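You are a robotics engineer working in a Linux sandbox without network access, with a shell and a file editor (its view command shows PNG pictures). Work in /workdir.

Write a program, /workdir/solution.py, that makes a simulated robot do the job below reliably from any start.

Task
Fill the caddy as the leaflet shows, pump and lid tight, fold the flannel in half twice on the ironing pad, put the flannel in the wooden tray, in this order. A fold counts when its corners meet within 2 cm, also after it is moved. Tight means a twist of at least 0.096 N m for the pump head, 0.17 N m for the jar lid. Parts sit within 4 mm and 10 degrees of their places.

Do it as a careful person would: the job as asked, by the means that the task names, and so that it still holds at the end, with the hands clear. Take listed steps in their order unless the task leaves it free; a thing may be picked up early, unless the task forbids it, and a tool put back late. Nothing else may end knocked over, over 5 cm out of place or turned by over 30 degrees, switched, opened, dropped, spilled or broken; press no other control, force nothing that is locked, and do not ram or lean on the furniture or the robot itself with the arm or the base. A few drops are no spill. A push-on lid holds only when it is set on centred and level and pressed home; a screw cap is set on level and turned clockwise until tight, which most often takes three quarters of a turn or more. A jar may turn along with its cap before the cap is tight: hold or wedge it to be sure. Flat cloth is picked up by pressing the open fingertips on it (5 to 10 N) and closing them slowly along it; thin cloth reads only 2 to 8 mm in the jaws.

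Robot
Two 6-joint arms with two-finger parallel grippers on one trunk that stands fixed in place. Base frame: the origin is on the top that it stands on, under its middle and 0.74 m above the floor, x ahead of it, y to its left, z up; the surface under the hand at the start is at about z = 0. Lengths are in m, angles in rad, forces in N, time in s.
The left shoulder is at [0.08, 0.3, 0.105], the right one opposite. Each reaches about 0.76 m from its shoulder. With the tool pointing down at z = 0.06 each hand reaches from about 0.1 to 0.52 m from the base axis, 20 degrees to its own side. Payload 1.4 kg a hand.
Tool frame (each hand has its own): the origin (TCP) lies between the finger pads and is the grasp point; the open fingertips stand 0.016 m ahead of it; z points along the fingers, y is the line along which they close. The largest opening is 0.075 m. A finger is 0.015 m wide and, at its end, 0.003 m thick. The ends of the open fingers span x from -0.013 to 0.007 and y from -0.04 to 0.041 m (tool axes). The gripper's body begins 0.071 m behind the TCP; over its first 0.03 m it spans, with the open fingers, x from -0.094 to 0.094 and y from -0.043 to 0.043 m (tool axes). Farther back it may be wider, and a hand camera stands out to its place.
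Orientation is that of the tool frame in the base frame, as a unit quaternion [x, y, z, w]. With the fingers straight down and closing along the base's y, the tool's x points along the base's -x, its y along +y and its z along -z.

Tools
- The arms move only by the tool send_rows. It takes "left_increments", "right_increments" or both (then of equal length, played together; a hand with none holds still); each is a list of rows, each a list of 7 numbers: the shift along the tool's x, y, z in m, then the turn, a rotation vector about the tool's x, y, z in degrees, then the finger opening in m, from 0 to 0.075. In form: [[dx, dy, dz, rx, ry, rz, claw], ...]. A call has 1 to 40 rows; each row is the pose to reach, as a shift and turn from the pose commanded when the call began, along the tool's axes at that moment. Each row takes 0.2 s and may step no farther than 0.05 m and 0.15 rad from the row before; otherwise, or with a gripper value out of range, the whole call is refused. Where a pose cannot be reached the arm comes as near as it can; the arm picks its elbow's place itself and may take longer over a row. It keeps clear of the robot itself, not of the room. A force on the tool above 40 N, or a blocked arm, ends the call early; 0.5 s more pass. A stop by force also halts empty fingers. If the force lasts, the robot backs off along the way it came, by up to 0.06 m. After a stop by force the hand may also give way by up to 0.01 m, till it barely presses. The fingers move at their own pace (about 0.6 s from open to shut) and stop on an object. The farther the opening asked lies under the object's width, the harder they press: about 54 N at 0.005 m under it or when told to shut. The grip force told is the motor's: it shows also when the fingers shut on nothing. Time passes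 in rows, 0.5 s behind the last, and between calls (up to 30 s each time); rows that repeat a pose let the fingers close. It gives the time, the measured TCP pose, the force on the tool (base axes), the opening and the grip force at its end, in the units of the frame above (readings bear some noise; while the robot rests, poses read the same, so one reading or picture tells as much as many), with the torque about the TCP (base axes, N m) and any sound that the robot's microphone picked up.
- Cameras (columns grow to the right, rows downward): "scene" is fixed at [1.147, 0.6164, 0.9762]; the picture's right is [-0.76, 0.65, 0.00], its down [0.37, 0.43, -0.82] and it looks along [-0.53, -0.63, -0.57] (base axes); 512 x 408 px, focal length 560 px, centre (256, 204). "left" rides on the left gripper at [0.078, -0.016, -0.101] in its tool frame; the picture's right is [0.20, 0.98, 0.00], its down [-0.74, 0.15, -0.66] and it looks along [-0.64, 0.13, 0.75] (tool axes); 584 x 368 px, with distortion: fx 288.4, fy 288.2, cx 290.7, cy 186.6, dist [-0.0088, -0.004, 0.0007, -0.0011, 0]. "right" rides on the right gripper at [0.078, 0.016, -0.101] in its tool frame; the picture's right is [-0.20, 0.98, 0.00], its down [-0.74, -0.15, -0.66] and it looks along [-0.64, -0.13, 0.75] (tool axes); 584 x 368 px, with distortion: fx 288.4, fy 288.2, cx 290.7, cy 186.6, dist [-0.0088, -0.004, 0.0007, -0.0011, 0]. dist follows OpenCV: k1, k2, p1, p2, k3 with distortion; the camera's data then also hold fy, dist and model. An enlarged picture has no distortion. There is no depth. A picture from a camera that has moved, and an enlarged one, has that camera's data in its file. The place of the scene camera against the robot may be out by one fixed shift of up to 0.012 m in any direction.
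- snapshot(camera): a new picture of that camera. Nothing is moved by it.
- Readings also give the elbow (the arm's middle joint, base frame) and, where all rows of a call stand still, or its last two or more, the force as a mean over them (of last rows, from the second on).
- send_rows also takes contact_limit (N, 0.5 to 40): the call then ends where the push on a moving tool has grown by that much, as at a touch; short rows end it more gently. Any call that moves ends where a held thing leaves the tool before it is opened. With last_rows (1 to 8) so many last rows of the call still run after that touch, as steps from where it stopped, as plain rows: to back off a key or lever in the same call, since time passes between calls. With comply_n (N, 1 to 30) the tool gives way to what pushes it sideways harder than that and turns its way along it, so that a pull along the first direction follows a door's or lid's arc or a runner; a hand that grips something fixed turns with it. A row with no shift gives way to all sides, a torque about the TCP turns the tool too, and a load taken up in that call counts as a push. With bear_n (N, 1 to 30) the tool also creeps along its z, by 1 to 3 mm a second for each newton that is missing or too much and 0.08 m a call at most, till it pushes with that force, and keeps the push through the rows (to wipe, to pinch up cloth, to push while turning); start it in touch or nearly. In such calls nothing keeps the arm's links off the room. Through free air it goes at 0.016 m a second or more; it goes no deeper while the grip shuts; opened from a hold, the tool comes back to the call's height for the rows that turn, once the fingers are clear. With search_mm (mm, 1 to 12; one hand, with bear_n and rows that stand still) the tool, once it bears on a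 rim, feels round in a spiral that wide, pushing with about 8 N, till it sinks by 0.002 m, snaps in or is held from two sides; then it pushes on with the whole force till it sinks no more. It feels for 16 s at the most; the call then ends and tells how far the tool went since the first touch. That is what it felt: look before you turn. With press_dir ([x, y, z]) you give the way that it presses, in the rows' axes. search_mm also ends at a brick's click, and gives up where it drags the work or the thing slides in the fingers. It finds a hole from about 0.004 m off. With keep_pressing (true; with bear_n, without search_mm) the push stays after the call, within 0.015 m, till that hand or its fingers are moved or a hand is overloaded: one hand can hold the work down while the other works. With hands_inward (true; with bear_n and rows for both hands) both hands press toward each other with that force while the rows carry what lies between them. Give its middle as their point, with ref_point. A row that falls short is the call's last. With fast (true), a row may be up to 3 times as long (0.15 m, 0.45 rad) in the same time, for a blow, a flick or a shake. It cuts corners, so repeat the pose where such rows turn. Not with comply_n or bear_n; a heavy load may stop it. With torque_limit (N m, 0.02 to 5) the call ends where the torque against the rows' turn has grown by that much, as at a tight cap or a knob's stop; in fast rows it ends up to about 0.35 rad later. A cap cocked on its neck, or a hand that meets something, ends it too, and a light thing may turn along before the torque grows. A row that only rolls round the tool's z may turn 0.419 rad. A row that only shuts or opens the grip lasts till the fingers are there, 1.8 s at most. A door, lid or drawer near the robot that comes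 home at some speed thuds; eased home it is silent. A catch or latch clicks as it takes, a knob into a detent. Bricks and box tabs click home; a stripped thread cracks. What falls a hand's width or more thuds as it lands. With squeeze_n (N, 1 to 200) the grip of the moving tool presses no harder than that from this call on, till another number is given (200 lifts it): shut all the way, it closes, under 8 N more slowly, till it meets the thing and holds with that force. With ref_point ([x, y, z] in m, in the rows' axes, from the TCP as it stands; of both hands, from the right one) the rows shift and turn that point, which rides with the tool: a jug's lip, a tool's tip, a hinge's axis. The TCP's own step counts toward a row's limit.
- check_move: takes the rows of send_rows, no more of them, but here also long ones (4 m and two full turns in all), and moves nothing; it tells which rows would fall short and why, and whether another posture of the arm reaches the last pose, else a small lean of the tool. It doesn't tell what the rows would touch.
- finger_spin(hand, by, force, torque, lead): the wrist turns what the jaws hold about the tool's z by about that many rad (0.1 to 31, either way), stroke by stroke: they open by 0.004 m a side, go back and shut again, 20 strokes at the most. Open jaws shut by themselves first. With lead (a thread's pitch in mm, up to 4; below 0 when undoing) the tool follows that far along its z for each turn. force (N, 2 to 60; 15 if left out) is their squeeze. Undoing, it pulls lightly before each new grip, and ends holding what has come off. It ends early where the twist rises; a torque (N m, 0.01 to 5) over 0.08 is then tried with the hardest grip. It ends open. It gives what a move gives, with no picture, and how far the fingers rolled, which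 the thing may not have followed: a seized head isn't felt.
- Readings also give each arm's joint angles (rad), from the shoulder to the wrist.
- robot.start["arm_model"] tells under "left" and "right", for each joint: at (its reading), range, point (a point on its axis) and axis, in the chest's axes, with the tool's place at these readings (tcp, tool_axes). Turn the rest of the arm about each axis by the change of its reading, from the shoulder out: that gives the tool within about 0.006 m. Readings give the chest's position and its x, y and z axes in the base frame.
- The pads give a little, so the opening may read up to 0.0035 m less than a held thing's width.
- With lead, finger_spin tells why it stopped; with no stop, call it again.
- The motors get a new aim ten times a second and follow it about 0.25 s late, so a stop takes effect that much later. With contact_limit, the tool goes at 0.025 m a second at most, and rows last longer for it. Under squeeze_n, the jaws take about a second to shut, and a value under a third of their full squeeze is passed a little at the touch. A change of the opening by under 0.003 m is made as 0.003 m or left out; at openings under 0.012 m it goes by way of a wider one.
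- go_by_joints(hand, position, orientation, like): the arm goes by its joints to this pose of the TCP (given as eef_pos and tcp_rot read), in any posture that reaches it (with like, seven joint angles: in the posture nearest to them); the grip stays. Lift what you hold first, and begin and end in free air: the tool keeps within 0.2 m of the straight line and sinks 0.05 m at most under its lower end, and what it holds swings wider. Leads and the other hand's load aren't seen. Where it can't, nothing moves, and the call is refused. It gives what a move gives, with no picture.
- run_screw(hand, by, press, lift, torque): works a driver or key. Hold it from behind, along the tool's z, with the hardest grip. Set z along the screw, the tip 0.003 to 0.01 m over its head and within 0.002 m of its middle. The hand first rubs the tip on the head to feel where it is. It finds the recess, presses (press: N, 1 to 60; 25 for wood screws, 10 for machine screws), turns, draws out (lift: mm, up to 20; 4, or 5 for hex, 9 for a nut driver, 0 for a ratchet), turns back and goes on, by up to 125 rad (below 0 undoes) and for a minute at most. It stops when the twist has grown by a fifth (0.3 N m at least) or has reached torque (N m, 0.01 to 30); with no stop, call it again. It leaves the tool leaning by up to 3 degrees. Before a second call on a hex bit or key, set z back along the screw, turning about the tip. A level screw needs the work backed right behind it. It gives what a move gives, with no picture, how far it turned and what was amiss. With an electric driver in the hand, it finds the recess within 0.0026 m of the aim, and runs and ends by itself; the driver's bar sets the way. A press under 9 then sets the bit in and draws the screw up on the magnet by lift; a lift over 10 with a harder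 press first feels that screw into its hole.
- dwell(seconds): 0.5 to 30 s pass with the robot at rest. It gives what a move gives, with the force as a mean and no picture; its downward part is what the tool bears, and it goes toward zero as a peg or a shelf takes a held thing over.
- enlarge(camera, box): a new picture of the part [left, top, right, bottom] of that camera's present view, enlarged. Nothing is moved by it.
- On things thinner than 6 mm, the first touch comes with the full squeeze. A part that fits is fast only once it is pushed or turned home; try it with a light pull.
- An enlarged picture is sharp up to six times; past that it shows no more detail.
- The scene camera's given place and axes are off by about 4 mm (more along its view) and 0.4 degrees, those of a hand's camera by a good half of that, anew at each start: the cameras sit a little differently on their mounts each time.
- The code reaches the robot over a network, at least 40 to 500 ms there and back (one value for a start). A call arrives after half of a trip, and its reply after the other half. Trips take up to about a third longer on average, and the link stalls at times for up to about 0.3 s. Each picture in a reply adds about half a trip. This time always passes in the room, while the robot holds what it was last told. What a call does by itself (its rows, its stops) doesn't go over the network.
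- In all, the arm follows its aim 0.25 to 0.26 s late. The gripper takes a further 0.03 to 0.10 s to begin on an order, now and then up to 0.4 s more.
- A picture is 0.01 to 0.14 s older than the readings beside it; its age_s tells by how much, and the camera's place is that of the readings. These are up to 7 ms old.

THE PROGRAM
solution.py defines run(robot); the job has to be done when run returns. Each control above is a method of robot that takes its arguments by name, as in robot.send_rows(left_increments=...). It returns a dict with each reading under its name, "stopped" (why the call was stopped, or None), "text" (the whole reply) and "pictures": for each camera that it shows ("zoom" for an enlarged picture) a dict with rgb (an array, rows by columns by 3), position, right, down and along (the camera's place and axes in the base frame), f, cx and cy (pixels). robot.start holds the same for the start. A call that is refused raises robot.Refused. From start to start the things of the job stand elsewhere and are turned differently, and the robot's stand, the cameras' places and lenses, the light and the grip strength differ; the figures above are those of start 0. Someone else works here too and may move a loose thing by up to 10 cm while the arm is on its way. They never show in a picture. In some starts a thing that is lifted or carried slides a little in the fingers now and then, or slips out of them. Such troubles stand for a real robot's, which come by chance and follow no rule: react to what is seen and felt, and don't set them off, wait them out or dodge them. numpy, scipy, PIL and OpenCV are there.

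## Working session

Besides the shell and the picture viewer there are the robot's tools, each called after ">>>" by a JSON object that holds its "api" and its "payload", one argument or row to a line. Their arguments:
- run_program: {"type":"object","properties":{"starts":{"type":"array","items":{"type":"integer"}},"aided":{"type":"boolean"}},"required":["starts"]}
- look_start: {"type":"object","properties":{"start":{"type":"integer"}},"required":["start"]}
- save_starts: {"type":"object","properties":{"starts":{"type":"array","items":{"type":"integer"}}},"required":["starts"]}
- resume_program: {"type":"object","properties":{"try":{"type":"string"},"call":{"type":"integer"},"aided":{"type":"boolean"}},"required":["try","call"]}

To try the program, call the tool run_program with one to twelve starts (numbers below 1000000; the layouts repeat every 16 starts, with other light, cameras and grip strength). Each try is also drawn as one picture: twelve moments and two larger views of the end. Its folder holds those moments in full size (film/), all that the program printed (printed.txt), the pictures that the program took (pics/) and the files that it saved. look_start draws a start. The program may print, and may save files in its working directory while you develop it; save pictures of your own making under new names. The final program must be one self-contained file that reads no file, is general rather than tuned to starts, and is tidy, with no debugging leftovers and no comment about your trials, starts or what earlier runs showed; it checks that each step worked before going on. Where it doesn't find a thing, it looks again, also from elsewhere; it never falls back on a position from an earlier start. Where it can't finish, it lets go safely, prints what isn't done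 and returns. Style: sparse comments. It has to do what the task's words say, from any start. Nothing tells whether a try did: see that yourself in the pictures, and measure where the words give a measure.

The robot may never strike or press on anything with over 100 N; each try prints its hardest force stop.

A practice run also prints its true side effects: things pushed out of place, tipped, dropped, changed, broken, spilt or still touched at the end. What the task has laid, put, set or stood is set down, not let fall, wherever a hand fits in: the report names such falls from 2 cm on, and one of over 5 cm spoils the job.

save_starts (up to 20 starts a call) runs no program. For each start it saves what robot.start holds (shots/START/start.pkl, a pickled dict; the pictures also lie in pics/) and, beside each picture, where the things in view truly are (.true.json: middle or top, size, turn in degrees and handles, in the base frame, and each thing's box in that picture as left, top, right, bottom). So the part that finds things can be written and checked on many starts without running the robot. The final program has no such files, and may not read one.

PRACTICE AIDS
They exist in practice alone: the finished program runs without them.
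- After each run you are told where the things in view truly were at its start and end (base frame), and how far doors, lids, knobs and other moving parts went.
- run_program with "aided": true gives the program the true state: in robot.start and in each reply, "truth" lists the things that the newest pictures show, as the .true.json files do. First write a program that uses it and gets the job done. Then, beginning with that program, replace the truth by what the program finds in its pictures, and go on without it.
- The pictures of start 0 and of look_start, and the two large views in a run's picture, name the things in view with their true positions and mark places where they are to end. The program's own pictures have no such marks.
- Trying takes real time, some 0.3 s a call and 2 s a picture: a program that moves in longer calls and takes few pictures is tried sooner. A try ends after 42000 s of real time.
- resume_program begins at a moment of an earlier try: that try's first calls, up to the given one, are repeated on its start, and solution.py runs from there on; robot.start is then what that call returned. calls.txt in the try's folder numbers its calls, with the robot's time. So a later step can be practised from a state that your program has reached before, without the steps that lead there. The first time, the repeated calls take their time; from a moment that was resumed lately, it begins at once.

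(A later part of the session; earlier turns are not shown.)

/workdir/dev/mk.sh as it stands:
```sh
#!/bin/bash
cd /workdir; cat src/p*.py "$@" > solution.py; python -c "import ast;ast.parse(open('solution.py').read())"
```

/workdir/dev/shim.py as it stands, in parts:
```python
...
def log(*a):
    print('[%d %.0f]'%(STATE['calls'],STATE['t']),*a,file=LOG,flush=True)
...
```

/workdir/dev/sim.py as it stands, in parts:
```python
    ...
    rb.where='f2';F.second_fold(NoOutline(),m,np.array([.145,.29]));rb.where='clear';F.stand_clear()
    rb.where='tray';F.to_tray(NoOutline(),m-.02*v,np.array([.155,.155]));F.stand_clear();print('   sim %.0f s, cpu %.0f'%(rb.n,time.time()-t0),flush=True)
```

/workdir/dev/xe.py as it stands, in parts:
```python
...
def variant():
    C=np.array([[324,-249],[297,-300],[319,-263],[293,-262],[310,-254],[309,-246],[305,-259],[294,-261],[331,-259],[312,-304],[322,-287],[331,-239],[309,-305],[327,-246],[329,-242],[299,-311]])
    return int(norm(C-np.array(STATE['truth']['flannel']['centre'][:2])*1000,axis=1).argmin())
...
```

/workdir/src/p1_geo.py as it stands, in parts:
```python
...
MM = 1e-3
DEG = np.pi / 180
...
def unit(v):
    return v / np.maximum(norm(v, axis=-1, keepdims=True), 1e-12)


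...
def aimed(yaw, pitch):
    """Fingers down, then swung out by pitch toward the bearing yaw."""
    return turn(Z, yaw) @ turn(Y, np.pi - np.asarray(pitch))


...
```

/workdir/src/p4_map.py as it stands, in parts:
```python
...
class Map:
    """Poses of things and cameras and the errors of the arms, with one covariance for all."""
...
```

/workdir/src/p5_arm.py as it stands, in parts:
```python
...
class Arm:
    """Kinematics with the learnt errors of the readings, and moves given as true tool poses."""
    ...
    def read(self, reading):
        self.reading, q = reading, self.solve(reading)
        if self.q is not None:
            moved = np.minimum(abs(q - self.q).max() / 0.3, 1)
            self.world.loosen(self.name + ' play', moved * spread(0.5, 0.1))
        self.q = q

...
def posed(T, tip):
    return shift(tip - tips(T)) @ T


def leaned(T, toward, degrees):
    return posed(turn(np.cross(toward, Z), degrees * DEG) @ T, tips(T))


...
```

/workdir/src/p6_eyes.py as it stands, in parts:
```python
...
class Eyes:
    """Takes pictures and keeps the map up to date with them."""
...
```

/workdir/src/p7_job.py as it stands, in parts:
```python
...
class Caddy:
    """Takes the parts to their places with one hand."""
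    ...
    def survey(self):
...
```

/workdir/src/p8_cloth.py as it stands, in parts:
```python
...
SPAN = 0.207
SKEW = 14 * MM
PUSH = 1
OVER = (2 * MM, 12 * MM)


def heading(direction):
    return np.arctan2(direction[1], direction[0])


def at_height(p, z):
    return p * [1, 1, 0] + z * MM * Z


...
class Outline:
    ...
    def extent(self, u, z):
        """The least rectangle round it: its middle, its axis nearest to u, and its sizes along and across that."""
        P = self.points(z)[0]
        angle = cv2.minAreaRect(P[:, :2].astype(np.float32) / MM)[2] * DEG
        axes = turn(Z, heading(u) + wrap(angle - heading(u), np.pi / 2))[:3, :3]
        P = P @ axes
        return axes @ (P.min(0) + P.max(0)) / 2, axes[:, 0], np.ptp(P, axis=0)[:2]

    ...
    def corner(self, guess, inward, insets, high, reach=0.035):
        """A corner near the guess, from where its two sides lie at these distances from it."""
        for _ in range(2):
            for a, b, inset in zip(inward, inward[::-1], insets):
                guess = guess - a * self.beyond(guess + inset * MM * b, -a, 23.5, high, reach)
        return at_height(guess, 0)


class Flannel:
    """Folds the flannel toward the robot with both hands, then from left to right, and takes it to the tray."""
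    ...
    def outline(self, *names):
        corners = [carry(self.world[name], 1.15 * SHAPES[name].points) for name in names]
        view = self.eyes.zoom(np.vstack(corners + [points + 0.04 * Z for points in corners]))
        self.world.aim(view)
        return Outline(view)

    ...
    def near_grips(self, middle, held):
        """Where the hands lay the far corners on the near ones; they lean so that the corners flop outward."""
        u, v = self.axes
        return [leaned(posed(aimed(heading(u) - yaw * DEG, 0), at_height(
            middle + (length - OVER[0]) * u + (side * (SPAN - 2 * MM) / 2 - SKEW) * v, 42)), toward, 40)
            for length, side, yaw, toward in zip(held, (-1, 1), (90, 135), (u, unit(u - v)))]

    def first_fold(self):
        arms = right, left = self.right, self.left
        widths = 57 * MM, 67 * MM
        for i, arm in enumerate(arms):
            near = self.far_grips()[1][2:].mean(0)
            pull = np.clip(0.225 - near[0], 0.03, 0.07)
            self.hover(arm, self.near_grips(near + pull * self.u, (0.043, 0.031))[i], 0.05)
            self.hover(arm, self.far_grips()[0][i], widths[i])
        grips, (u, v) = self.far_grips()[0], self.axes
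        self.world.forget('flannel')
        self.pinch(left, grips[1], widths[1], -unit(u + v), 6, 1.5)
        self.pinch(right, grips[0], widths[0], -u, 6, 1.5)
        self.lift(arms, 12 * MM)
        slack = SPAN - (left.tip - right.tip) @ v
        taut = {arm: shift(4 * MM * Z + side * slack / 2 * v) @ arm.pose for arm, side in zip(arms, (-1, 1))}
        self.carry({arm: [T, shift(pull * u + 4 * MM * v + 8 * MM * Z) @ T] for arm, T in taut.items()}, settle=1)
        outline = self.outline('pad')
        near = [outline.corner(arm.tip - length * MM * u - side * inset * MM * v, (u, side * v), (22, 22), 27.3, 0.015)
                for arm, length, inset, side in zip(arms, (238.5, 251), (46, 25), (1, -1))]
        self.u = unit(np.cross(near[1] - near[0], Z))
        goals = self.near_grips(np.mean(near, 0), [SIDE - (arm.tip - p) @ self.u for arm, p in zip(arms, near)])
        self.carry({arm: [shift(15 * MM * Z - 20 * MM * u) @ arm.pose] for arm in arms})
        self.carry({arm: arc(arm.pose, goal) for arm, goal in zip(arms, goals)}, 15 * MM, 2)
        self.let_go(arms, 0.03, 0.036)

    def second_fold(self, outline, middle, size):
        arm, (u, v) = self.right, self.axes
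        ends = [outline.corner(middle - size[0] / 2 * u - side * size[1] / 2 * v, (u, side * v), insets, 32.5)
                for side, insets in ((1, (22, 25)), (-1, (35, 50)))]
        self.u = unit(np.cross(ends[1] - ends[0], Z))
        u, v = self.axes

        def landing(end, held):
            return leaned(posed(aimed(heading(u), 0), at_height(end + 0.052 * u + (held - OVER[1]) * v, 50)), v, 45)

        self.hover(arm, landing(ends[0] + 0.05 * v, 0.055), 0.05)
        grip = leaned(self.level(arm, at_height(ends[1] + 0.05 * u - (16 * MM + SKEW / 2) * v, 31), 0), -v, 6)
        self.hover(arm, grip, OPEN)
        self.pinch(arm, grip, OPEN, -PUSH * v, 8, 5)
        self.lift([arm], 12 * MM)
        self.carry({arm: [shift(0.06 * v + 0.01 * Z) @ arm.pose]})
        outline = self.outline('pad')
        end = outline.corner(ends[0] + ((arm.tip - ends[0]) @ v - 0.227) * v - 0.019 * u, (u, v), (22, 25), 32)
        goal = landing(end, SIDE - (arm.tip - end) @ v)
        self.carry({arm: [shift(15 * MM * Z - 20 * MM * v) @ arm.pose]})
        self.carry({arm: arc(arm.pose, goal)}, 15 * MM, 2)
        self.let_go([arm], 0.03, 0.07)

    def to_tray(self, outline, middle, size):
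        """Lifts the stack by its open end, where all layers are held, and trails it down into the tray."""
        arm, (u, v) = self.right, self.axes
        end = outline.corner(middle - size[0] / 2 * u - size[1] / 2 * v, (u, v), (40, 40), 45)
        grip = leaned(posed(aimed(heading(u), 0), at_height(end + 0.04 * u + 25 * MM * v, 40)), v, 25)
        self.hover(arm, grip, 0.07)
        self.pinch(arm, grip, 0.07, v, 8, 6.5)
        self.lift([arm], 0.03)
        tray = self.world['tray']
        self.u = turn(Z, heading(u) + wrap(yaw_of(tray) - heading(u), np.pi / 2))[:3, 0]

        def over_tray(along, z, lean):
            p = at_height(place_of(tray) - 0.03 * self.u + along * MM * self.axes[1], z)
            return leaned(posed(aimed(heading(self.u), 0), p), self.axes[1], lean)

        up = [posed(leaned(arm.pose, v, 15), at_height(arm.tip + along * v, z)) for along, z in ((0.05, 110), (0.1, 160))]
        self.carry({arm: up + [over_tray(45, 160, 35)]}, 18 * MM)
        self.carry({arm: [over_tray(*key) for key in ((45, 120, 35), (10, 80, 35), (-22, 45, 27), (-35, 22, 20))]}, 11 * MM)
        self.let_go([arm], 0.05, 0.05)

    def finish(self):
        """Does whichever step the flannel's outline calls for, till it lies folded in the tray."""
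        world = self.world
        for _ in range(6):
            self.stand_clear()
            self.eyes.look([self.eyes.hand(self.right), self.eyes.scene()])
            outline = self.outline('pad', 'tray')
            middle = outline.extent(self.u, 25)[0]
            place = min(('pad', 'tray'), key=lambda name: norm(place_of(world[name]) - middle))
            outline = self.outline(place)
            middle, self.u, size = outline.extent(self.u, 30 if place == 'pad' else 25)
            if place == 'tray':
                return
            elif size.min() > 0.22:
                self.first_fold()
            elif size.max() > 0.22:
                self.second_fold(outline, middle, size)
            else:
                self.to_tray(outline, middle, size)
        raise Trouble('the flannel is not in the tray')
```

View /workdir/dev/v.png

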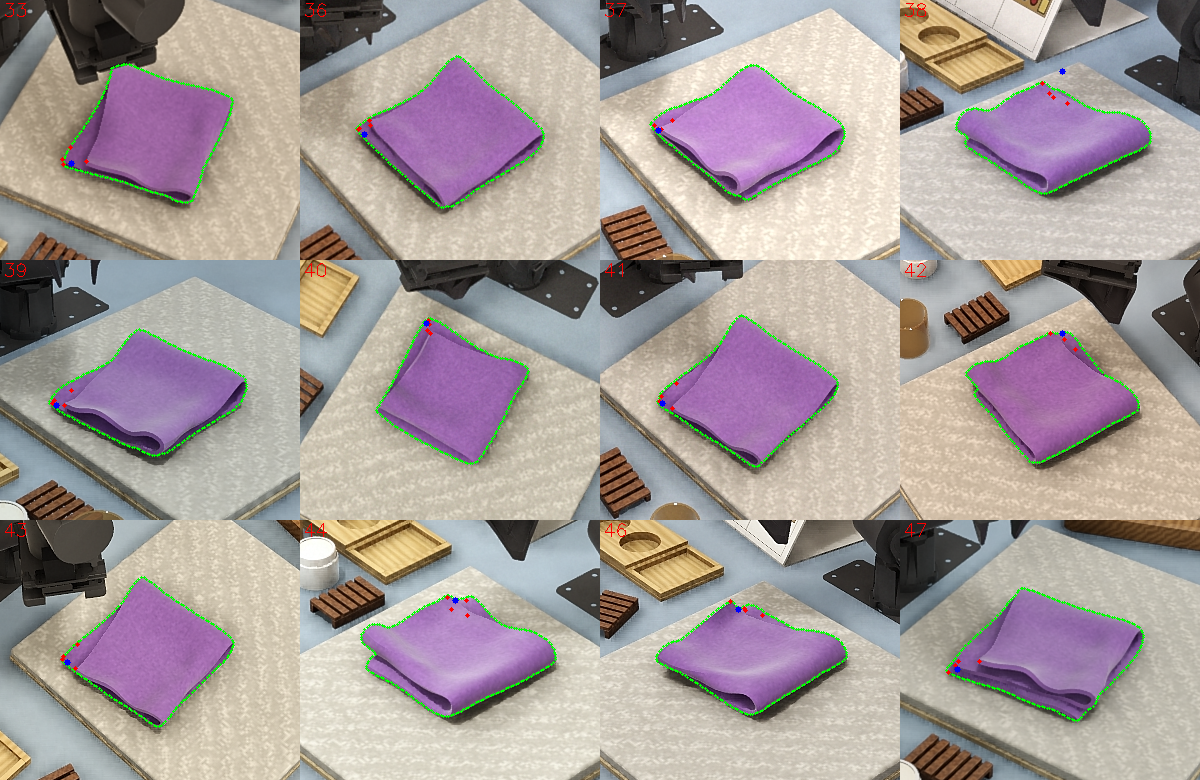

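```bash
cd /workdir; python - <<'E'
p='src/p8_cloth.py';s=open(p).read()
s=s.replace('''SKEW = 14 * MM
PUSH = 1
OVER = (2 * MM, 12 * MM)
''','''WIDE = 205
YAW = 135
''')
s=s.replace('''        return [leaned(posed(aimed(heading(u) - yaw * DEG, 0), at_height(
            middle + (length - OVER[0]) * u + (side * (SPAN - 2 * MM) / 2 - SKEW) * v, 42)), toward, 40)
            for length, side, yaw, toward in zip(held, (-1, 1), (90, 135), (u, unit(u - v)))]
''','''        spots = [middle + (length + short * MM) * u + aside * MM * v for length, short, aside in zip(held, (-5, 10), (-109, WIDE - 109))]
        tools = [posed(aimed(heading(u) - yaw * DEG, 0), at_height(p, 42)) for p, yaw in zip(spots, (90, YAW))]
        return [leaned(T, T[:3, 1], 40) for T in tools]
''')
s=s.replace("(238.5, 251), (46, 25), (1, -1)","(238.5, 247.5), (38, 35), (1, -1)")
s=s.replace("(0.043, 0.031)","(0.043, 0.035)")
s=s.replace("(held - OVER[1]) * v","(held - 10 * MM) * v")
s=s.replace("(16 * MM + SKEW / 2) * v","0.02 * v").replace("-PUSH * v","-v")
s=s.replace('''        end = outline.corner(middle - size[0] / 2 * u - size[1] / 2 * v, (u, v), (40, 40), 45)
''','''        end = outline.corner(outline.extent(u, 39)[0] - 0.072 * (u + v), (u, v), (40, 40), 45)
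''').replace("def to_tray(self, outline, middle, size)","def to_tray(self, outline)").replace("self.to_tray(outline, middle, size)","self.to_tray(outline)")
open(p,'w').write(s)
E
cat > dev/xf.py <<'E'


def experiment(robot):
    global WIDE,YAW
    world=Map();eyes=Eyes(robot,world);R,L=Arm(robot,'right',world),Arm(robot,'left',world);V=variant();STATE['more']=1
    WIDE=(205,215)[V%2];YAW=(135,155)[V//2%2];log('@ V',WIDE,YAW);STATE['stage']='flat'
    Caddy(world,eyes,R).survey();Flannel(world,eyes,R,L).finish();log('@ DONE')
E
sed -i 's/F.to_tray(NoOutline(),m-.02\*v,np.array(\[.155,.155\]))/NoOutline.extent=lambda s,*a:[m-.02*v];F.to_tray(NoOutline())/' dev/sim.py
sed -i 's/^YAW = 135/YAW = 155/' src/p8_cloth.py; python dev/sim.py 1,2,8,11 2>&1 | cut -c1-150;  dev/mk.sh dev/devutil.py dev/shim.py dev/xe.py dev/xf.py
```

```text
1
   sim 129 s, cpu 1
2
   sim 130 s, cpu 1
8
   sim 130 s, cpu 1
11
   sim 129 s, cpu 1
```

>>> {"api": "run_program", "payload": {
  "starts": [48,49,50,51,52,53,54,55,57,58,60,63],
  "aided": true
}}

```text
start 48: the program ran to its end; ended at 166 s after 93 calls; force stops 0; side effects: none; picture: runs/029_start48/film.png
truly, at the start (base frame, m): dispenser bottle middle [0.331, -0.718, 0.049], turned 115.0 degrees; hand cream jar middle [0.336, -0.536, 0.021], turned 95.0 degrees; tealight holder middle [0.423, -0.653, 0.017], turned 89.0 degrees; red tealight middle [0.422, -0.572, 0.008], turned 62.0 degrees; amber glass shade middle [0.423, -0.491, 0.028], turned 89.0 degrees; soap dish middle [0.496, -0.669, 0.008], turned -173.0 degrees; slatted soap rest middle [0.335, -0.472, 0.008], turned 90.0 degrees; honey soap middle [0.495, -0.511, 0.011], turned 171.0 degrees; pump head middle [0.351, -0.62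, 0.051], turned 95.0 degrees; jar lid middle [0.415, -0.771, 0.007], turned 91.0 degrees; flannel middle [0.324, -0.249, 0.025], its own corners [[0.48, -0.384, 0.026], [0.459, -0.103, 0.027], [0.176, -0.119, 0.025], [0.197, -0.4, 0.025]], 100% lying open; ironing pad top [0.325, -0.25, 0.022], turned 92.0 degrees; wooden tray top [0.231, 0.061, 0.005], turned 82.0 degrees; bamboo caddy middle [0.23, -0.615, 0.009], turned 90.0 degrees; caddy leaflet middle [0.059, -0.654, 0.133], turned 90.0 degrees; pump block middle [0.344, -0.621, 0.027], turned 95.0 degrees
truly, at the end (base frame, m): dispenser bottle middle [0.331, -0.718, 0.049], turned 115.0 degrees; hand cream jar middle [0.336, -0.536, 0.021], turned 95.0 degrees; tealight holder middle [0.423, -0.653, 0.017], turned 89.0 degrees; red tealight middle [0.422, -0.572, 0.008], turned 62.0 degrees; amber glass shade middle [0.423, -0.491, 0.028], turned 89.0 degrees; soap dish middle [0.496, -0.669, 0.008], turned -173.0 degrees; slatted soap rest middle [0.335, -0.472, 0.008], turned 90.0 degrees; honey soap middle [0.495, -0.511, 0.011], turned 171.0 degrees; pump head middle [0.351, -0.62, 0.051], turned 95.0 degrees; jar lid middle [0.415, -0.771, 0.007], turned 91.0 degrees; flannel middle [0.214, 0.059, 0.019], its own corners [[0.135, 0.031, 0.012], [0.142, 0.003, 0.013], [0.142, 0.013, 0.023], [0.138, 0.007, 0.008]], 28% lying open; ironing pad top [0.325, -0.25, 0.022], turned 92.0 degrees; wooden tray top [0.231, 0.061, 0.005], turned 82.0 degrees; ironing pad middle [0.325, -0.25, 0.011], turned 92.0 degrees; wooden tray middle [0.231, 0.061, 0.015], turned 82.0 degrees; bamboo caddy middle [0.23, -0.615, 0.009], turned 90.0 degrees

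start 49: the program ran to its end; ended at 147 s after 94 calls; force stops 0; side effects: none; picture: runs/029_start49/film.png
truly, at the start (base frame, m): dispenser bottle middle [0.283, -0.778, 0.049], turned 113.0 degrees; hand cream jar middle [0.275, -0.604, 0.021], turned 82.0 degrees; tealight holder middle [0.37, -0.695, 0.017], turned 90.0 degrees; red tealight middle [0.434, -0.636, 0.008], turned 73.0 degrees; amber glass shade middle [0.367, -0.556, 0.028], turned 75.0 degrees; soap dish middle [0.455, -0.785, 0.008], turned 179.0 degrees; slatted soap rest middle [0.285, -0.522, 0.008], turned 90.0 degrees; honey soap middle [0.448, -0.557, 0.011], turned -158.0 degrees; pump head middle [0.301, -0.697, 0.051], turned 98.0 degrees; jar lid middle [0.382, -0.774, 0.007], turned 91.0 degrees; flannel middle [0.297, -0.3, 0.025], its own corners [[0.462, -0.425, 0.026], [0.424, -0.146, 0.027], [0.142, -0.18, 0.025], [0.181, -0.459, 0.025]], 100% lying open; ironing pad top [0.299, -0.301, 0.022], turned 95.0 degrees; wooden tray top [0.23, 0.028, 0.005], turned 89.0 degrees; bamboo caddy middle [0.18, -0.665, 0.009], turned 90.0 degrees; caddy leaflet middle [-0.06, -0.607, 0.133], turned 81.0 degrees; pump block middle [0.295, -0.698, 0.027], turned 98.0 degrees
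truly, at the end (base frame, m): dispenser bottle middle [0.283, -0.778, 0.049], turned 113.0 degrees; hand cream jar middle [0.275, -0.604, 0.021], turned 82.0 degrees; tealight holder middle [0.37, -0.695, 0.017], turned 90.0 degrees; red tealight middle [0.434, -0.636, 0.008], turned 73.0 degrees; amber glass shade middle [0.367, -0.556, 0.028], turned 75.0 degrees; soap dish middle [0.455, -0.785, 0.008], turned 179.0 degrees; slatted soap rest middle [0.285, -0.522, 0.008], turned 90.0 degrees; honey soap middle [0.448, -0.557, 0.011], turned -158.0 degrees; pump head middle [0.301, -0.697, 0.051], turned 98.0 degrees; jar lid middle [0.382, -0.774, 0.007], turned 91.0 degrees; flannel middle [0.222, 0.042, 0.021], its own corners [[0.161, -0.018, 0.011], [0.166, -0.025, 0.008], [0.163, 0.032, 0.053], [0.157, 0.009, 0.008]], 28% lying open; ironing pad top [0.299, -0.301, 0.022], turned 95.0 degrees; wooden tray top [0.23, 0.028, 0.005], turned 89.0 degrees; ironing pad middle [0.299, -0.301, 0.011], turned 95.0 degrees; wooden tray middle [0.23, 0.028, 0.015], turned 89.0 degrees; bamboo caddy middle [0.18, -0.665, 0.009], turned 90.0 degrees

start 50: the program ran to its end; ended at 22 s after 12 calls; force stops 0; side effects: none; picture: runs/029_start50/film.png
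truly, at the start (base frame, m): dispenser bottle middle [0.325, -0.729, 0.049], turned 102.0 degrees; hand cream jar middle [0.349, -0.558, 0.021], turned 85.0 degrees; tealight holder middle [0.42, -0.645, 0.017], turned 90.0 degrees; red tealight middle [0.42, -0.585, 0.008], turned 90.0 degrees; amber glass shade middle [0.433, -0.519, 0.028], turned 72.0 degrees; soap dish middle [0.504, -0.678, 0.008], turned 171.0 degrees; slatted soap rest middle [0.344, -0.487, 0.008], turned 85.0 degrees; honey soap middle [0.51, -0.549, 0.011], turned -178.0 degrees; pump head middle [0.345, -0.637, 0.051], turned 105.0 degrees; jar lid middle [0.416, -0.758, 0.007], turned 69.0 degrees; flannel middle [0.319, -0.263, 0.025], its own corners [[0.473, -0.4, 0.026], [0.458, -0.119, 0.027], [0.174, -0.13, 0.025], [0.19, -0.411, 0.025]], 100% lying open; ironing pad top [0.321, -0.264, 0.022], turned 91.0 degrees; wooden tray top [0.23, 0.053, 0.005], turned 79.0 degrees; bamboo caddy middle [0.23, -0.615, 0.009], turned 90.0 degrees; pump block middle [0.339, -0.638, 0.027], turned 105.0 degrees; caddy leaflet middle [-0.012, -0.643, 0.133], turned 91.0 degrees
truly, at the end (base frame, m): dispenser bottle middle [0.325, -0.729, 0.049], turned 102.0 degrees; hand cream jar middle [0.349, -0.558, 0.021], turned 85.0 degrees; tealight holder middle [0.42, -0.645, 0.017], turned 90.0 degrees; red tealight middle [0.42, -0.585, 0.008], turned 90.0 degrees; amber glass shade middle [0.433, -0.519, 0.028], turned 72.0 degrees; soap dish middle [0.504, -0.678, 0.008], turned 171.0 degrees; slatted soap rest middle [0.344, -0.487, 0.008], turned 85.0 degrees; honey soap middle [0.51, -0.549, 0.011], turned -178.0 degrees; pump head middle [0.345, -0.637, 0.051], turned 105.0 degrees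; jar lid middle [0.416, -0.758, 0.007], turned 69.0 degrees; flannel middle [0.319, -0.263, 0.025], its own corners [[0.473, -0.4, 0.026], [0.458, -0.119, 0.027], [0.174, -0.13, 0.025], [0.19, -0.411, 0.025]], 100% lying open; ironing pad top [0.321, -0.264, 0.022], turned 91.0 degrees; wooden tray top [0.23, 0.053, 0.005], turned 79.0 degrees; ironing pad middle [0.321, -0.264, 0.011], turned 91.0 degrees; wooden tray middle [0.23, 0.053, 0.015], turned 79.0 degrees; bamboo caddy middle [0.23, -0.615, 0.009], turned 90.0 degrees

start 51: the program ran to its end; ended at 153 s after 93 calls; force stops 0; side effects: none; picture: runs/029_start51/film.png
truly, at the start (base frame, m): dispenser bottle middle [0.351, -0.719, 0.049], turned 86.0 degrees; hand cream jar middle [0.326, -0.539, 0.021], turned 94.0 degrees; tealight holder middle [0.42, -0.645, 0.017], turned 90.0 degrees; red tealight middle [0.42, -0.585, 0.008], turned 90.0 degrees; amber glass shade middle [0.429, -0.517, 0.028], turned 86.0 degrees; soap dish middle [0.497, -0.669, 0.008], turned 178.0 degrees; slatted soap rest middle [0.345, -0.467, 0.008], turned 88.0 degrees; honey soap middle [0.505, -0.552, 0.011], turned 168.0 degrees; pump head middle [0.342, -0.618, 0.051], turned 81.0 degrees; jar lid middle [0.448, -0.753, 0.007], turned 89.0 degrees; flannel middle [0.293, -0.262, 0.025], its own corners [[0.444, -0.402, 0.026], [0.434, -0.121, 0.027], [0.15, -0.127, 0.025], [0.16, -0.408, 0.025]], 100% lying open; ironing pad top [0.294, -0.263, 0.022], turned 90.0 degrees; bamboo caddy middle [0.23, -0.615, 0.009], turned 90.0 degrees; pump block middle [0.336, -0.617, 0.027], turned 81.0 degrees; caddy leaflet middle [-0.015, -0.64, 0.133], turned 81.0 degrees; wooden tray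 middle [0.255, 0.064, 0.015], turned 81.0 degrees
truly, at the end (base frame, m): dispenser bottle middle [0.351, -0.719, 0.049], turned 86.0 degrees; hand cream jar middle [0.326, -0.539, 0.021], turned 94.0 degrees; tealight holder middle [0.42, -0.645, 0.017], turned 90.0 degrees; red tealight middle [0.42, -0.585, 0.008], turned 90.0 degrees; amber glass shade middle [0.429, -0.517, 0.028], turned 86.0 degrees; soap dish middle [0.497, -0.669, 0.008], turned 178.0 degrees; slatted soap rest middle [0.345, -0.467, 0.008], turned 88.0 degrees; honey soap middle [0.505, -0.552, 0.011], turned 168.0 degrees; pump head middle [0.342, -0.618, 0.051], turned 81.0 degrees; jar lid middle [0.448, -0.753, 0.007], turned 89.0 degrees; flannel middle [0.257, 0.053, 0.018], its own corners [[0.183, -0.006, 0.011], [0.185, -0.004, 0.018], [0.184, 0.014, 0.031], [0.189, -0.01, 0.008]], 28% lying open; ironing pad top [0.294, -0.263, 0.022], turned 90.0 degrees; wooden tray top [0.255, 0.064, 0.005], turned 81.0 degrees; ironing pad middle [0.294, -0.263, 0.011], turned 90.0 degrees; wooden tray middle [0.255, 0.064, 0.015], turned 81.0 degrees; bamboo caddy middle [0.23, -0.615, 0.009], turned 90.0 degrees

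start 52: the program ran to its end; ended at 160 s after 95 calls; force stops 0; side effects: none; picture: runs/029_start52/film.png
truly, at the start (base frame, m): dispenser bottle middle [0.33, -0.739, 0.049], turned 98.0 degrees; hand cream jar middle [0.321, -0.55, 0.021], turned 84.0 degrees; tealight holder middle [0.414, -0.646, 0.017], turned 94.0 degrees; red tealight middle [0.411, -0.562, 0.008], turned 96.0 degrees; amber glass shade middle [0.42, -0.48, 0.028], turned 79.0 degrees; soap dish middle [0.501, -0.695, 0.008], turned 161.0 degrees; slatted soap rest middle [0.335, -0.472, 0.008], turned 90.0 degrees; honey soap middle [0.505, -0.492, 0.011], turned -162.0 degrees; pump head middle [0.339, -0.631, 0.051], turned 87.0 degrees; jar lid middle [0.413, -0.769, 0.007], turned 82.0 degrees; flannel middle [0.31, -0.254, 0.025], its own corners [[0.457, -0.399, 0.026], [0.455, -0.118, 0.027], [0.172, -0.114, 0.025], [0.173, -0.396, 0.025]], 100% lying open; ironing pad top [0.311, -0.255, 0.022], turned 88.0 degrees; wooden tray top [0.363, 0.072, 0.005], turned 78.0 degrees; bamboo caddy middle [0.23, -0.615, 0.009], turned 90.0 degrees; caddy leaflet middle [0.022, -0.671, 0.133], turned 99.0 degrees; pump block middle [0.333, -0.63, 0.027], turned 87.0 degrees
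truly, at the end (base frame, m): dispenser bottle middle [0.33, -0.739, 0.049], turned 98.0 degrees; hand cream jar middle [0.321, -0.55, 0.021], turned 84.0 degrees; tealight holder middle [0.414, -0.646, 0.017], turned 94.0 degrees; red tealight middle [0.411, -0.562, 0.008], turned 96.0 degrees; amber glass shade middle [0.42, -0.48, 0.028], turned 79.0 degrees; soap dish middle [0.501, -0.695, 0.008], turned 161.0 degrees; slatted soap rest middle [0.335, -0.472, 0.008], turned 90.0 degrees; honey soap middle [0.505, -0.492, 0.011], turned -162.0 degrees; pump head middle [0.339, -0.631, 0.051], turned 87.0 degrees; jar lid middle [0.413, -0.769, 0.007], turned 82.0 degrees; flannel middle [0.353, 0.065, 0.021], its own corners [[0.275, 0.022, 0.019], [0.282, 0.015, 0.03], [0.285, 0.033, 0.04], [0.284, 0.005, 0.008]], 27% lying open; ironing pad top [0.311, -0.255, 0.022], turned 88.0 degrees; wooden tray top [0.363, 0.072, 0.005], turned 78.0 degrees; ironing pad middle [0.311, -0.255, 0.011], turned 88.0 degrees; wooden tray middle [0.363, 0.072, 0.015], turned 78.0 degrees; bamboo caddy middle [0.23, -0.615, 0.009], turned 90.0 degrees

start 53: the program ran to its end; ended at 145 s after 94 calls; force stops 0; side effects: none; picture: runs/029_start53/film.png
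truly, at the start (base frame, m): dispenser bottle middle [0.344, -0.704, 0.049], turned 110.0 degrees; hand cream jar middle [0.33, -0.542, 0.021], turned 86.0 degrees; tealight holder middle [0.422, -0.648, 0.017], turned 89.0 degrees; red tealight middle [0.437, -0.567, 0.008], turned 52.0 degrees; amber glass shade middle [0.429, -0.47, 0.028], turned 73.0 degrees; soap dish middle [0.502, -0.695, 0.008], turned -170.0 degrees; slatted soap rest middle [0.338, -0.457, 0.008], turned 84.0 degrees; honey soap middle [0.513, -0.497, 0.011], turned 167.0 degrees; pump head middle [0.348, -0.619, 0.051], turned 93.0 degrees; jar lid middle [0.423, -0.746, 0.007], turned 97.0 degrees; flannel middle [0.309, -0.246, 0.025], its own corners [[0.465, -0.381, 0.026], [0.446, -0.101, 0.027], [0.162, -0.115, 0.025], [0.181, -0.396, 0.025]], 100% lying open; ironing pad top [0.31, -0.247, 0.022], turned 91.0 degrees; wooden tray top [0.295, 0.084, 0.005], turned 77.0 degrees; bamboo caddy middle [0.23, -0.615, 0.009], turned 90.0 degrees; pump block middle [0.342, -0.619, 0.027], turned 93.0 degrees; caddy leaflet middle [0.002, -0.656, 0.133], turned 100.0 degrees
truly, at the end (base frame, m): dispenser bottle middle [0.344, -0.704, 0.049], turned 110.0 degrees; hand cream jar middle [0.33, -0.542, 0.021], turned 86.0 degrees; tealight holder middle [0.422, -0.648, 0.017], turned 89.0 degrees; red tealight middle [0.437, -0.567, 0.008], turned 52.0 degrees; amber glass shade middle [0.429, -0.47, 0.028], turned 73.0 degrees; soap dish middle [0.502, -0.695, 0.008], turned -170.0 degrees; slatted soap rest middle [0.338, -0.457, 0.008], turned 84.0 degrees; honey soap middle [0.513, -0.497, 0.011], turned 167.0 degrees; pump head middle [0.348, -0.619, 0.051], turned 93.0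 degrees; jar lid middle [0.423, -0.746, 0.007], turned 97.0 degrees; flannel middle [0.285, 0.074, 0.017], its own corners [[0.204, 0.034, 0.012], [0.202, 0.02, 0.013], [0.208, 0.036, 0.03], [0.211, 0.033, 0.008]], 28% lying open; ironing pad top [0.31, -0.247, 0.022], turned 91.0 degrees; wooden tray top [0.295, 0.084, 0.005], turned 77.0 degrees; ironing pad middle [0.31, -0.247, 0.011], turned 91.0 degrees; wooden tray middle [0.295, 0.084, 0.015], turned 77.0 degrees; bamboo caddy middle [0.23, -0.615, 0.009], turned 90.0 degrees

start 54: the program ran to its end; ended at 175 s after 94 calls; force stops 0; side effects: none; picture: runs/029_start54/film.png
truly, at the start (base frame, m): dispenser bottle middle [0.325, -0.703, 0.049], turned 98.0 degrees; hand cream jar middle [0.335, -0.545, 0.021], turned 90.0 degrees; tealight holder middle [0.416, -0.648, 0.017], turned 94.0 degrees; red tealight middle [0.46, -0.57, 0.008], turned 87.0 degrees; amber glass shade middle [0.431, -0.503, 0.028], turned 94.0 degrees; soap dish middle [0.505, -0.705, 0.008], turned -176.0 degrees; slatted soap rest middle [0.351, -0.48, 0.008], turned 89.0 degrees; honey soap middle [0.505, -0.487, 0.011], turned -163.0 degrees; pump head middle [0.327, -0.621, 0.051], turned 89.0 degrees; jar lid middle [0.415, -0.758, 0.007], turned 102.0 degrees; flannel middle [0.305, -0.259, 0.025], its own corners [[0.457, -0.4, 0.026], [0.447, -0.119, 0.027], [0.163, -0.124, 0.025], [0.173, -0.405, 0.025]], 100% lying open; ironing pad top [0.307, -0.261, 0.022], turned 90.0 degrees; wooden tray top [0.304, 0.09, 0.005], turned 118.0 degrees; bamboo caddy middle [0.23, -0.615, 0.009], turned 90.0 degrees; pump block middle [0.321, -0.621, 0.027], turned 89.0 degrees; caddy leaflet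 middle [0.065, -0.688, 0.133], turned 89.0 degrees
truly, at the end (base frame, m): dispenser bottle middle [0.325, -0.703, 0.049], turned 98.0 degrees; hand cream jar middle [0.335, -0.545, 0.021], turned 90.0 degrees; tealight holder middle [0.416, -0.648, 0.017], turned 94.0 degrees; red tealight middle [0.46, -0.57, 0.008], turned 87.0 degrees; amber glass shade middle [0.431, -0.503, 0.028], turned 94.0 degrees; soap dish middle [0.505, -0.705, 0.008], turned -176.0 degrees; slatted soap rest middle [0.351, -0.48, 0.008], turned 89.0 degrees; honey soap middle [0.505, -0.487, 0.011], turned -163.0 degrees; pump head middle [0.327, -0.621, 0.051], turned 89.0 degrees; jar lid middle [0.415, -0.758, 0.007], turned 102.0 degrees; flannel middle [0.305, 0.077, 0.017], its own corners [[0.266, -0.007, 0.013], [0.278, -0.014, 0.012], [0.259, 0.001, 0.027], [0.273, -0.006, 0.008]], 29% lying open; ironing pad top [0.307, -0.261, 0.022], turned 90.0 degrees; wooden tray top [0.304, 0.09, 0.005], turned 118.0 degrees; ironing pad middle [0.307, -0.261, 0.011], turned 90.0 degrees; wooden tray middle [0.304, 0.09, 0.015], turned 118.0 degrees; bamboo caddy middle [0.23, -0.615, 0.009], turned 90.0 degrees

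start 55: the program ran to its end; ended at 186 s after 96 calls; force stops 0; side effects: none; picture: runs/029_start55/film.png
truly, at the start (base frame, m): dispenser bottle middle [0.333, -0.716, 0.049], turned 86.0 degrees; hand cream jar middle [0.352, -0.552, 0.021], turned 91.0 degrees; tealight holder middle [0.409, -0.647, 0.017], turned 85.0 degrees; red tealight middle [0.414, -0.581, 0.008], turned 95.0 degrees; amber glass shade middle [0.431, -0.51, 0.028], turned 100.0 degrees; soap dish middle [0.496, -0.726, 0.008], turned 179.0 degrees; slatted soap rest middle [0.351, -0.488, 0.008], turned 92.0 degrees; honey soap middle [0.514, -0.53, 0.011], turned 173.0 degrees; pump head middle [0.327, -0.627, 0.051], turned 90.0 degrees; jar lid middle [0.41, -0.717, 0.007], turned 90.0 degrees; flannel middle [0.294, -0.261, 0.025], its own corners [[0.449, -0.398, 0.026], [0.432, -0.117, 0.027], [0.149, -0.129, 0.025], [0.165, -0.41, 0.025]], 100% lying open; ironing pad top [0.295, -0.262, 0.022], turned 91.0 degrees; wooden tray top [0.348, 0.072, 0.005], turned 123.0 degrees; bamboo caddy middle [0.23, -0.615, 0.009], turned 90.0 degrees; pump block middle [0.321, -0.627, 0.027], turned 90.0 degrees; caddy leaflet middle [0.011, -0.652, 0.133], turned 90.0 degrees
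truly, at the end (base frame, m): dispenser bottle middle [0.333, -0.716, 0.049], turned 86.0 degrees; hand cream jar middle [0.352, -0.552, 0.021], turned 91.0 degrees; tealight holder middle [0.409, -0.647, 0.017], turned 85.0 degrees; red tealight middle [0.414, -0.581, 0.008], turned 95.0 degrees; amber glass shade middle [0.431, -0.51, 0.028], turned 100.0 degrees; soap dish middle [0.496, -0.726, 0.008], turned 179.0 degrees; slatted soap rest middle [0.351, -0.488, 0.008], turned 92.0 degrees; honey soap middle [0.514, -0.53, 0.011], turned 173.0 degrees; pump head middle [0.327, -0.627, 0.051], turned 90.0 degrees; jar lid middle [0.41, -0.717, 0.007], turned 90.0 degrees; flannel middle [0.347, 0.059, 0.018], its own corners [[0.319, -0.026, 0.013], [0.334, -0.031, 0.01], [0.325, -0.022, 0.03], [0.329, -0.029, 0.008]], 28% lying open; ironing pad top [0.295, -0.261, 0.022], turned 91.0 degrees; wooden tray top [0.348, 0.072, 0.005], turned 123.0 degrees; ironing pad middle [0.295, -0.261, 0.011], turned 91.0 degrees; wooden tray middle [0.348, 0.072, 0.015], turned 123.0 degrees; bamboo caddy middle [0.23, -0.615, 0.009], turned 90.0 degrees

start 57: the program ran to its end; ended at 140 s after 95 calls; force stops 0; side effects: none; picture: runs/029_start57/film.png
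truly, at the start (base frame, m): dispenser bottle middle [0.281, -0.802, 0.049], turned 83.0 degrees; hand cream jar middle [0.271, -0.609, 0.021], turned 88.0 degrees; tealight holder middle [0.365, -0.698, 0.017], turned 89.0 degrees; red tealight middle [0.369, -0.622, 0.008], turned 78.0 degrees; amber glass shade middle [0.383, -0.537, 0.028], turned 81.0 degrees; soap dish middle [0.45, -0.766, 0.008], turned 173.0 degrees; slatted soap rest middle [0.281, -0.537, 0.008], turned 84.0 degrees; honey soap middle [0.441, -0.649, 0.011], turned 157.0 degrees; pump head middle [0.292, -0.682, 0.051], turned 92.0 degrees; jar lid middle [0.369, -0.805, 0.007], turned 70.0 degrees; flannel middle [0.312, -0.304, 0.025], its own corners [[0.474, -0.432, 0.026], [0.442, -0.153, 0.027], [0.159, -0.181, 0.025], [0.191, -0.46, 0.025]], 100% lying open; ironing pad top [0.313, -0.305, 0.022], turned 94.0 degrees; wooden tray top [0.19, 0.039, 0.005], turned 94.0 degrees; bamboo caddy middle [0.18, -0.665, 0.009], turned 90.0 degrees; caddy leaflet middle [-0.083, -0.624, 0.133], turned 91.0 degrees; pump block middle [0.285, -0.682, 0.027], turned 92.0 degrees
truly, at the end (base frame, m): dispenser bottle middle [0.281, -0.802, 0.049], turned 83.0 degrees; hand cream jar middle [0.271, -0.609, 0.021], turned 88.0 degrees; tealight holder middle [0.365, -0.698, 0.017], turned 89.0 degrees; red tealight middle [0.369, -0.622, 0.008], turned 78.0 degrees; amber glass shade middle [0.383, -0.537, 0.028], turned 81.0 degrees; soap dish middle [0.45, -0.766, 0.008], turned 173.0 degrees; slatted soap rest middle [0.281, -0.537, 0.008], turned 84.0 degrees; honey soap middle [0.441, -0.649, 0.011], turned 157.0 degrees; pump head middle [0.292, -0.682, 0.051], turned 92.0 degrees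; jar lid middle [0.369, -0.805, 0.007], turned 70.0 degrees; flannel middle [0.179, 0.029, 0.021], its own corners [[0.11, -0.017, 0.018], [0.12, -0.026, 0.011], [0.122, -0.032, 0.05], [0.112, -0.011, 0.017]], 25% lying open; ironing pad top [0.313, -0.305, 0.022], turned 94.0 degrees; ironing pad middle [0.313, -0.305, 0.011], turned 94.0 degrees; wooden tray middle [0.19, 0.039, 0.015], turned 94.0 degrees; bamboo caddy middle [0.18, -0.665, 0.009], turned 90.0 degrees; pump block middle [0.285, -0.682, 0.027], turned 92.0 degrees

start 58: the program ran to its end; ended at 141 s after 94 calls; force stops 0; side effects: none; picture: runs/029_start58/film.png
truly, at the start (base frame, m): dispenser bottle middle [0.279, -0.804, 0.049], turned 103.0 degrees; hand cream jar middle [0.3, -0.628, 0.021], turned 100.0 degrees; tealight holder middle [0.37, -0.695, 0.017], turned 90.0 degrees; red tealight middle [0.432, -0.601, 0.008], turned 97.0 degrees; amber glass shade middle [0.373, -0.519, 0.028], turned 116.0 degrees; soap dish middle [0.449, -0.786, 0.008], turned -176.0 degrees; slatted soap rest middle [0.285, -0.504, 0.008], turned 93.0 degrees; honey soap middle [0.456, -0.527, 0.011], turned -179.0 degrees; pump head middle [0.29, -0.717, 0.051], turned 106.0 degrees; jar lid middle [0.376, -0.803, 0.007], turned 87.0 degrees; flannel middle [0.322, -0.287, 0.025], its own corners [[0.473, -0.428, 0.026], [0.463, -0.147, 0.027], [0.179, -0.151, 0.025], [0.189, -0.433, 0.025]], 100% lying open; ironing pad top [0.323, -0.288, 0.022], turned 90.0 degrees; wooden tray top [0.339, 0.036, 0.005], turned 94.0 degrees; bamboo caddy middle [0.18, -0.665, 0.009], turned 90.0 degrees; caddy leaflet middle [-0.031, -0.724, 0.133], turned 90.0 degrees; pump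 block middle [0.284, -0.718, 0.027], turned 106.0 degrees
truly, at the end (base frame, m): dispenser bottle middle [0.279, -0.804, 0.049], turned 103.0 degrees; hand cream jar middle [0.3, -0.628, 0.021], turned 100.0 degrees; tealight holder middle [0.37, -0.695, 0.017], turned 90.0 degrees; red tealight middle [0.432, -0.601, 0.008], turned 97.0 degrees; amber glass shade middle [0.373, -0.519, 0.028], turned 116.0 degrees; soap dish middle [0.449, -0.786, 0.008], turned -176.0 degrees; slatted soap rest middle [0.285, -0.504, 0.008], turned 93.0 degrees; honey soap middle [0.456, -0.527, 0.011], turned -179.0 degrees; pump head middle [0.29, -0.717, 0.051], turned 106.0 degrees; jar lid middle [0.376, -0.803, 0.007], turned 87.0 degrees; flannel middle [0.335, 0.031, 0.018], its own corners [[0.273, -0.039, 0.011], [0.283, -0.044, 0.019], [0.272, -0.024, 0.028], [0.28, -0.042, 0.008]], 28% lying open; ironing pad top [0.323, -0.288, 0.022], turned 89.0 degrees; wooden tray top [0.339, 0.036, 0.005], turned 94.0 degrees; ironing pad middle [0.323, -0.288, 0.011], turned 89.0 degrees; wooden tray middle [0.339, 0.036, 0.015], turned 94.0 degrees; bamboo caddy middle [0.18, -0.665, 0.009], turned 90.0 degrees

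start 60: the program ran to its end; ended at 181 s after 96 calls; force stops 0; side effects: none; picture: runs/029_start60/film.png
truly, at the start (base frame, m): dispenser bottle middle [0.296, -0.75, 0.049], turned 95.0 degrees; hand cream jar middle [0.277, -0.589, 0.021], turned 87.0 degrees; tealight holder middle [0.37, -0.695, 0.017], turned 90.0 degrees; red tealight middle [0.465, -0.555, 0.008], turned 90.0 degrees; amber glass shade middle [0.394, -0.552, 0.028], turned 97.0 degrees; soap dish middle [0.447, -0.75, 0.008], turned -168.0 degrees; slatted soap rest middle [0.285, -0.522, 0.008], turned 90.0 degrees; honey soap middle [0.45, -0.641, 0.011], turned 178.0 degrees; pump head middle [0.285, -0.668, 0.051], turned 82.0 degrees; jar lid middle [0.341, -0.822, 0.007], turned 100.0 degrees; flannel middle [0.309, -0.305, 0.025], its own corners [[0.464, -0.442, 0.026], [0.446, -0.161, 0.027], [0.163, -0.174, 0.025], [0.181, -0.455, 0.025]], 100% lying open; ironing pad top [0.31, -0.306, 0.022], turned 91.0 degrees; wooden tray top [0.226, 0.045, 0.005], turned 119.0 degrees; caddy leaflet middle [-0.034, -0.693, 0.133], turned 90.0 degrees; bamboo caddy middle [0.18, -0.665, 0.009], turned 90.0 degrees; pump block middle [0.279, -0.667, 0.027], turned 82.0 degrees
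truly, at the end (base frame, m): dispenser bottle middle [0.296, -0.75, 0.049], turned 95.0 degrees; hand cream jar middle [0.277, -0.589, 0.021], turned 87.0 degrees; tealight holder middle [0.37, -0.695, 0.017], turned 90.0 degrees; red tealight middle [0.465, -0.555, 0.008], turned 90.0 degrees; amber glass shade middle [0.394, -0.552, 0.028], turned 97.0 degrees; soap dish middle [0.447, -0.75, 0.008], turned -168.0 degrees; slatted soap rest middle [0.285, -0.522, 0.008], turned 90.0 degrees; honey soap middle [0.45, -0.641, 0.011], turned 178.0 degrees; pump head middle [0.285, -0.668, 0.051], turned 82.0 degrees; jar lid middle [0.341, -0.822, 0.007], turned 100.0 degrees; flannel middle [0.225, 0.033, 0.02], its own corners [[0.195, -0.045, 0.011], [0.203, -0.054, 0.016], [0.185, -0.041, 0.04], [0.205, -0.047, 0.008]], 27% lying open; ironing pad top [0.31, -0.306, 0.022], turned 91.0 degrees; ironing pad middle [0.31, -0.306, 0.011], turned 91.0 degrees; wooden tray middle [0.226, 0.045, 0.015], turned 119.0 degrees; pump block middle [0.279, -0.667, 0.027], turned 82.0 degrees; bamboo caddy middle [0.18, -0.665, 0.009], turned 90.0 degrees

start 63: the program ran to its end; ended at 176 s after 97 calls; force stops 0; side effects: none; picture: runs/029_start63/film.png
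truly, at the start (base frame, m): dispenser bottle middle [0.281, -0.749, 0.049], turned 91.0 degrees; hand cream jar middle [0.273, -0.589, 0.021], turned 89.0 degrees; tealight holder middle [0.364, -0.697, 0.017], turned 86.0 degrees; red tealight middle [0.387, -0.636, 0.008], turned 89.0 degrees; amber glass shade middle [0.378, -0.568, 0.028], turned 98.0 degrees; soap dish middle [0.459, -0.74, 0.008], turned 177.0 degrees; slatted soap rest middle [0.284, -0.525, 0.008], turned 90.0 degrees; honey soap middle [0.449, -0.634, 0.011], turned -171.0 degrees; pump head middle [0.29, -0.666, 0.051], turned 91.0 degrees; jar lid middle [0.372, -0.81, 0.007], turned 58.0 degrees; flannel middle [0.299, -0.311, 0.025], its own corners [[0.455, -0.446, 0.026], [0.435, -0.166, 0.027], [0.152, -0.18, 0.025], [0.171, -0.461, 0.025]], 100% lying open; ironing pad top [0.3, -0.312, 0.022], turned 92.0 degrees; wooden tray top [0.211, 0.019, 0.005], turned 111.0 degrees; caddy leaflet middle [0.008, -0.746, 0.133], turned 91.0 degrees; bamboo caddy middle [0.18, -0.665, 0.009], turned 90.0 degrees; pump block middle [0.283, -0.666, 0.027], turned 91.0 degrees
truly, at the end (base frame, m): dispenser bottle middle [0.281, -0.749, 0.049], turned 91.0 degrees; hand cream jar middle [0.273, -0.589, 0.021], turned 89.0 degrees; tealight holder middle [0.364, -0.697, 0.017], turned 86.0 degrees; red tealight middle [0.387, -0.636, 0.008], turned 89.0 degrees; amber glass shade middle [0.378, -0.568, 0.028], turned 98.0 degrees; soap dish middle [0.459, -0.74, 0.008], turned 177.0 degrees; slatted soap rest middle [0.284, -0.525, 0.008], turned 90.0 degrees; honey soap middle [0.449, -0.634, 0.011], turned -171.0 degrees; pump head middle [0.29, -0.666, 0.051], turned 91.0 degrees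; jar lid middle [0.372, -0.81, 0.007], turned 58.0 degrees; flannel middle [0.207, 0.013, 0.021], its own corners [[0.16, -0.062, 0.013], [0.175, -0.068, 0.012], [0.155, -0.056, 0.041], [0.173, -0.06, 0.008]], 27% lying open; ironing pad top [0.3, -0.312, 0.022], turned 92.0 degrees; ironing pad middle [0.3, -0.312, 0.011], turned 92.0 degrees; wooden tray middle [0.211, 0.019, 0.015], turned 111.0 degrees; pump block middle [0.283, -0.666, 0.027], turned 91.0 degrees; bamboo caddy middle [0.18, -0.665, 0.009], turned 90.0 degrees
```

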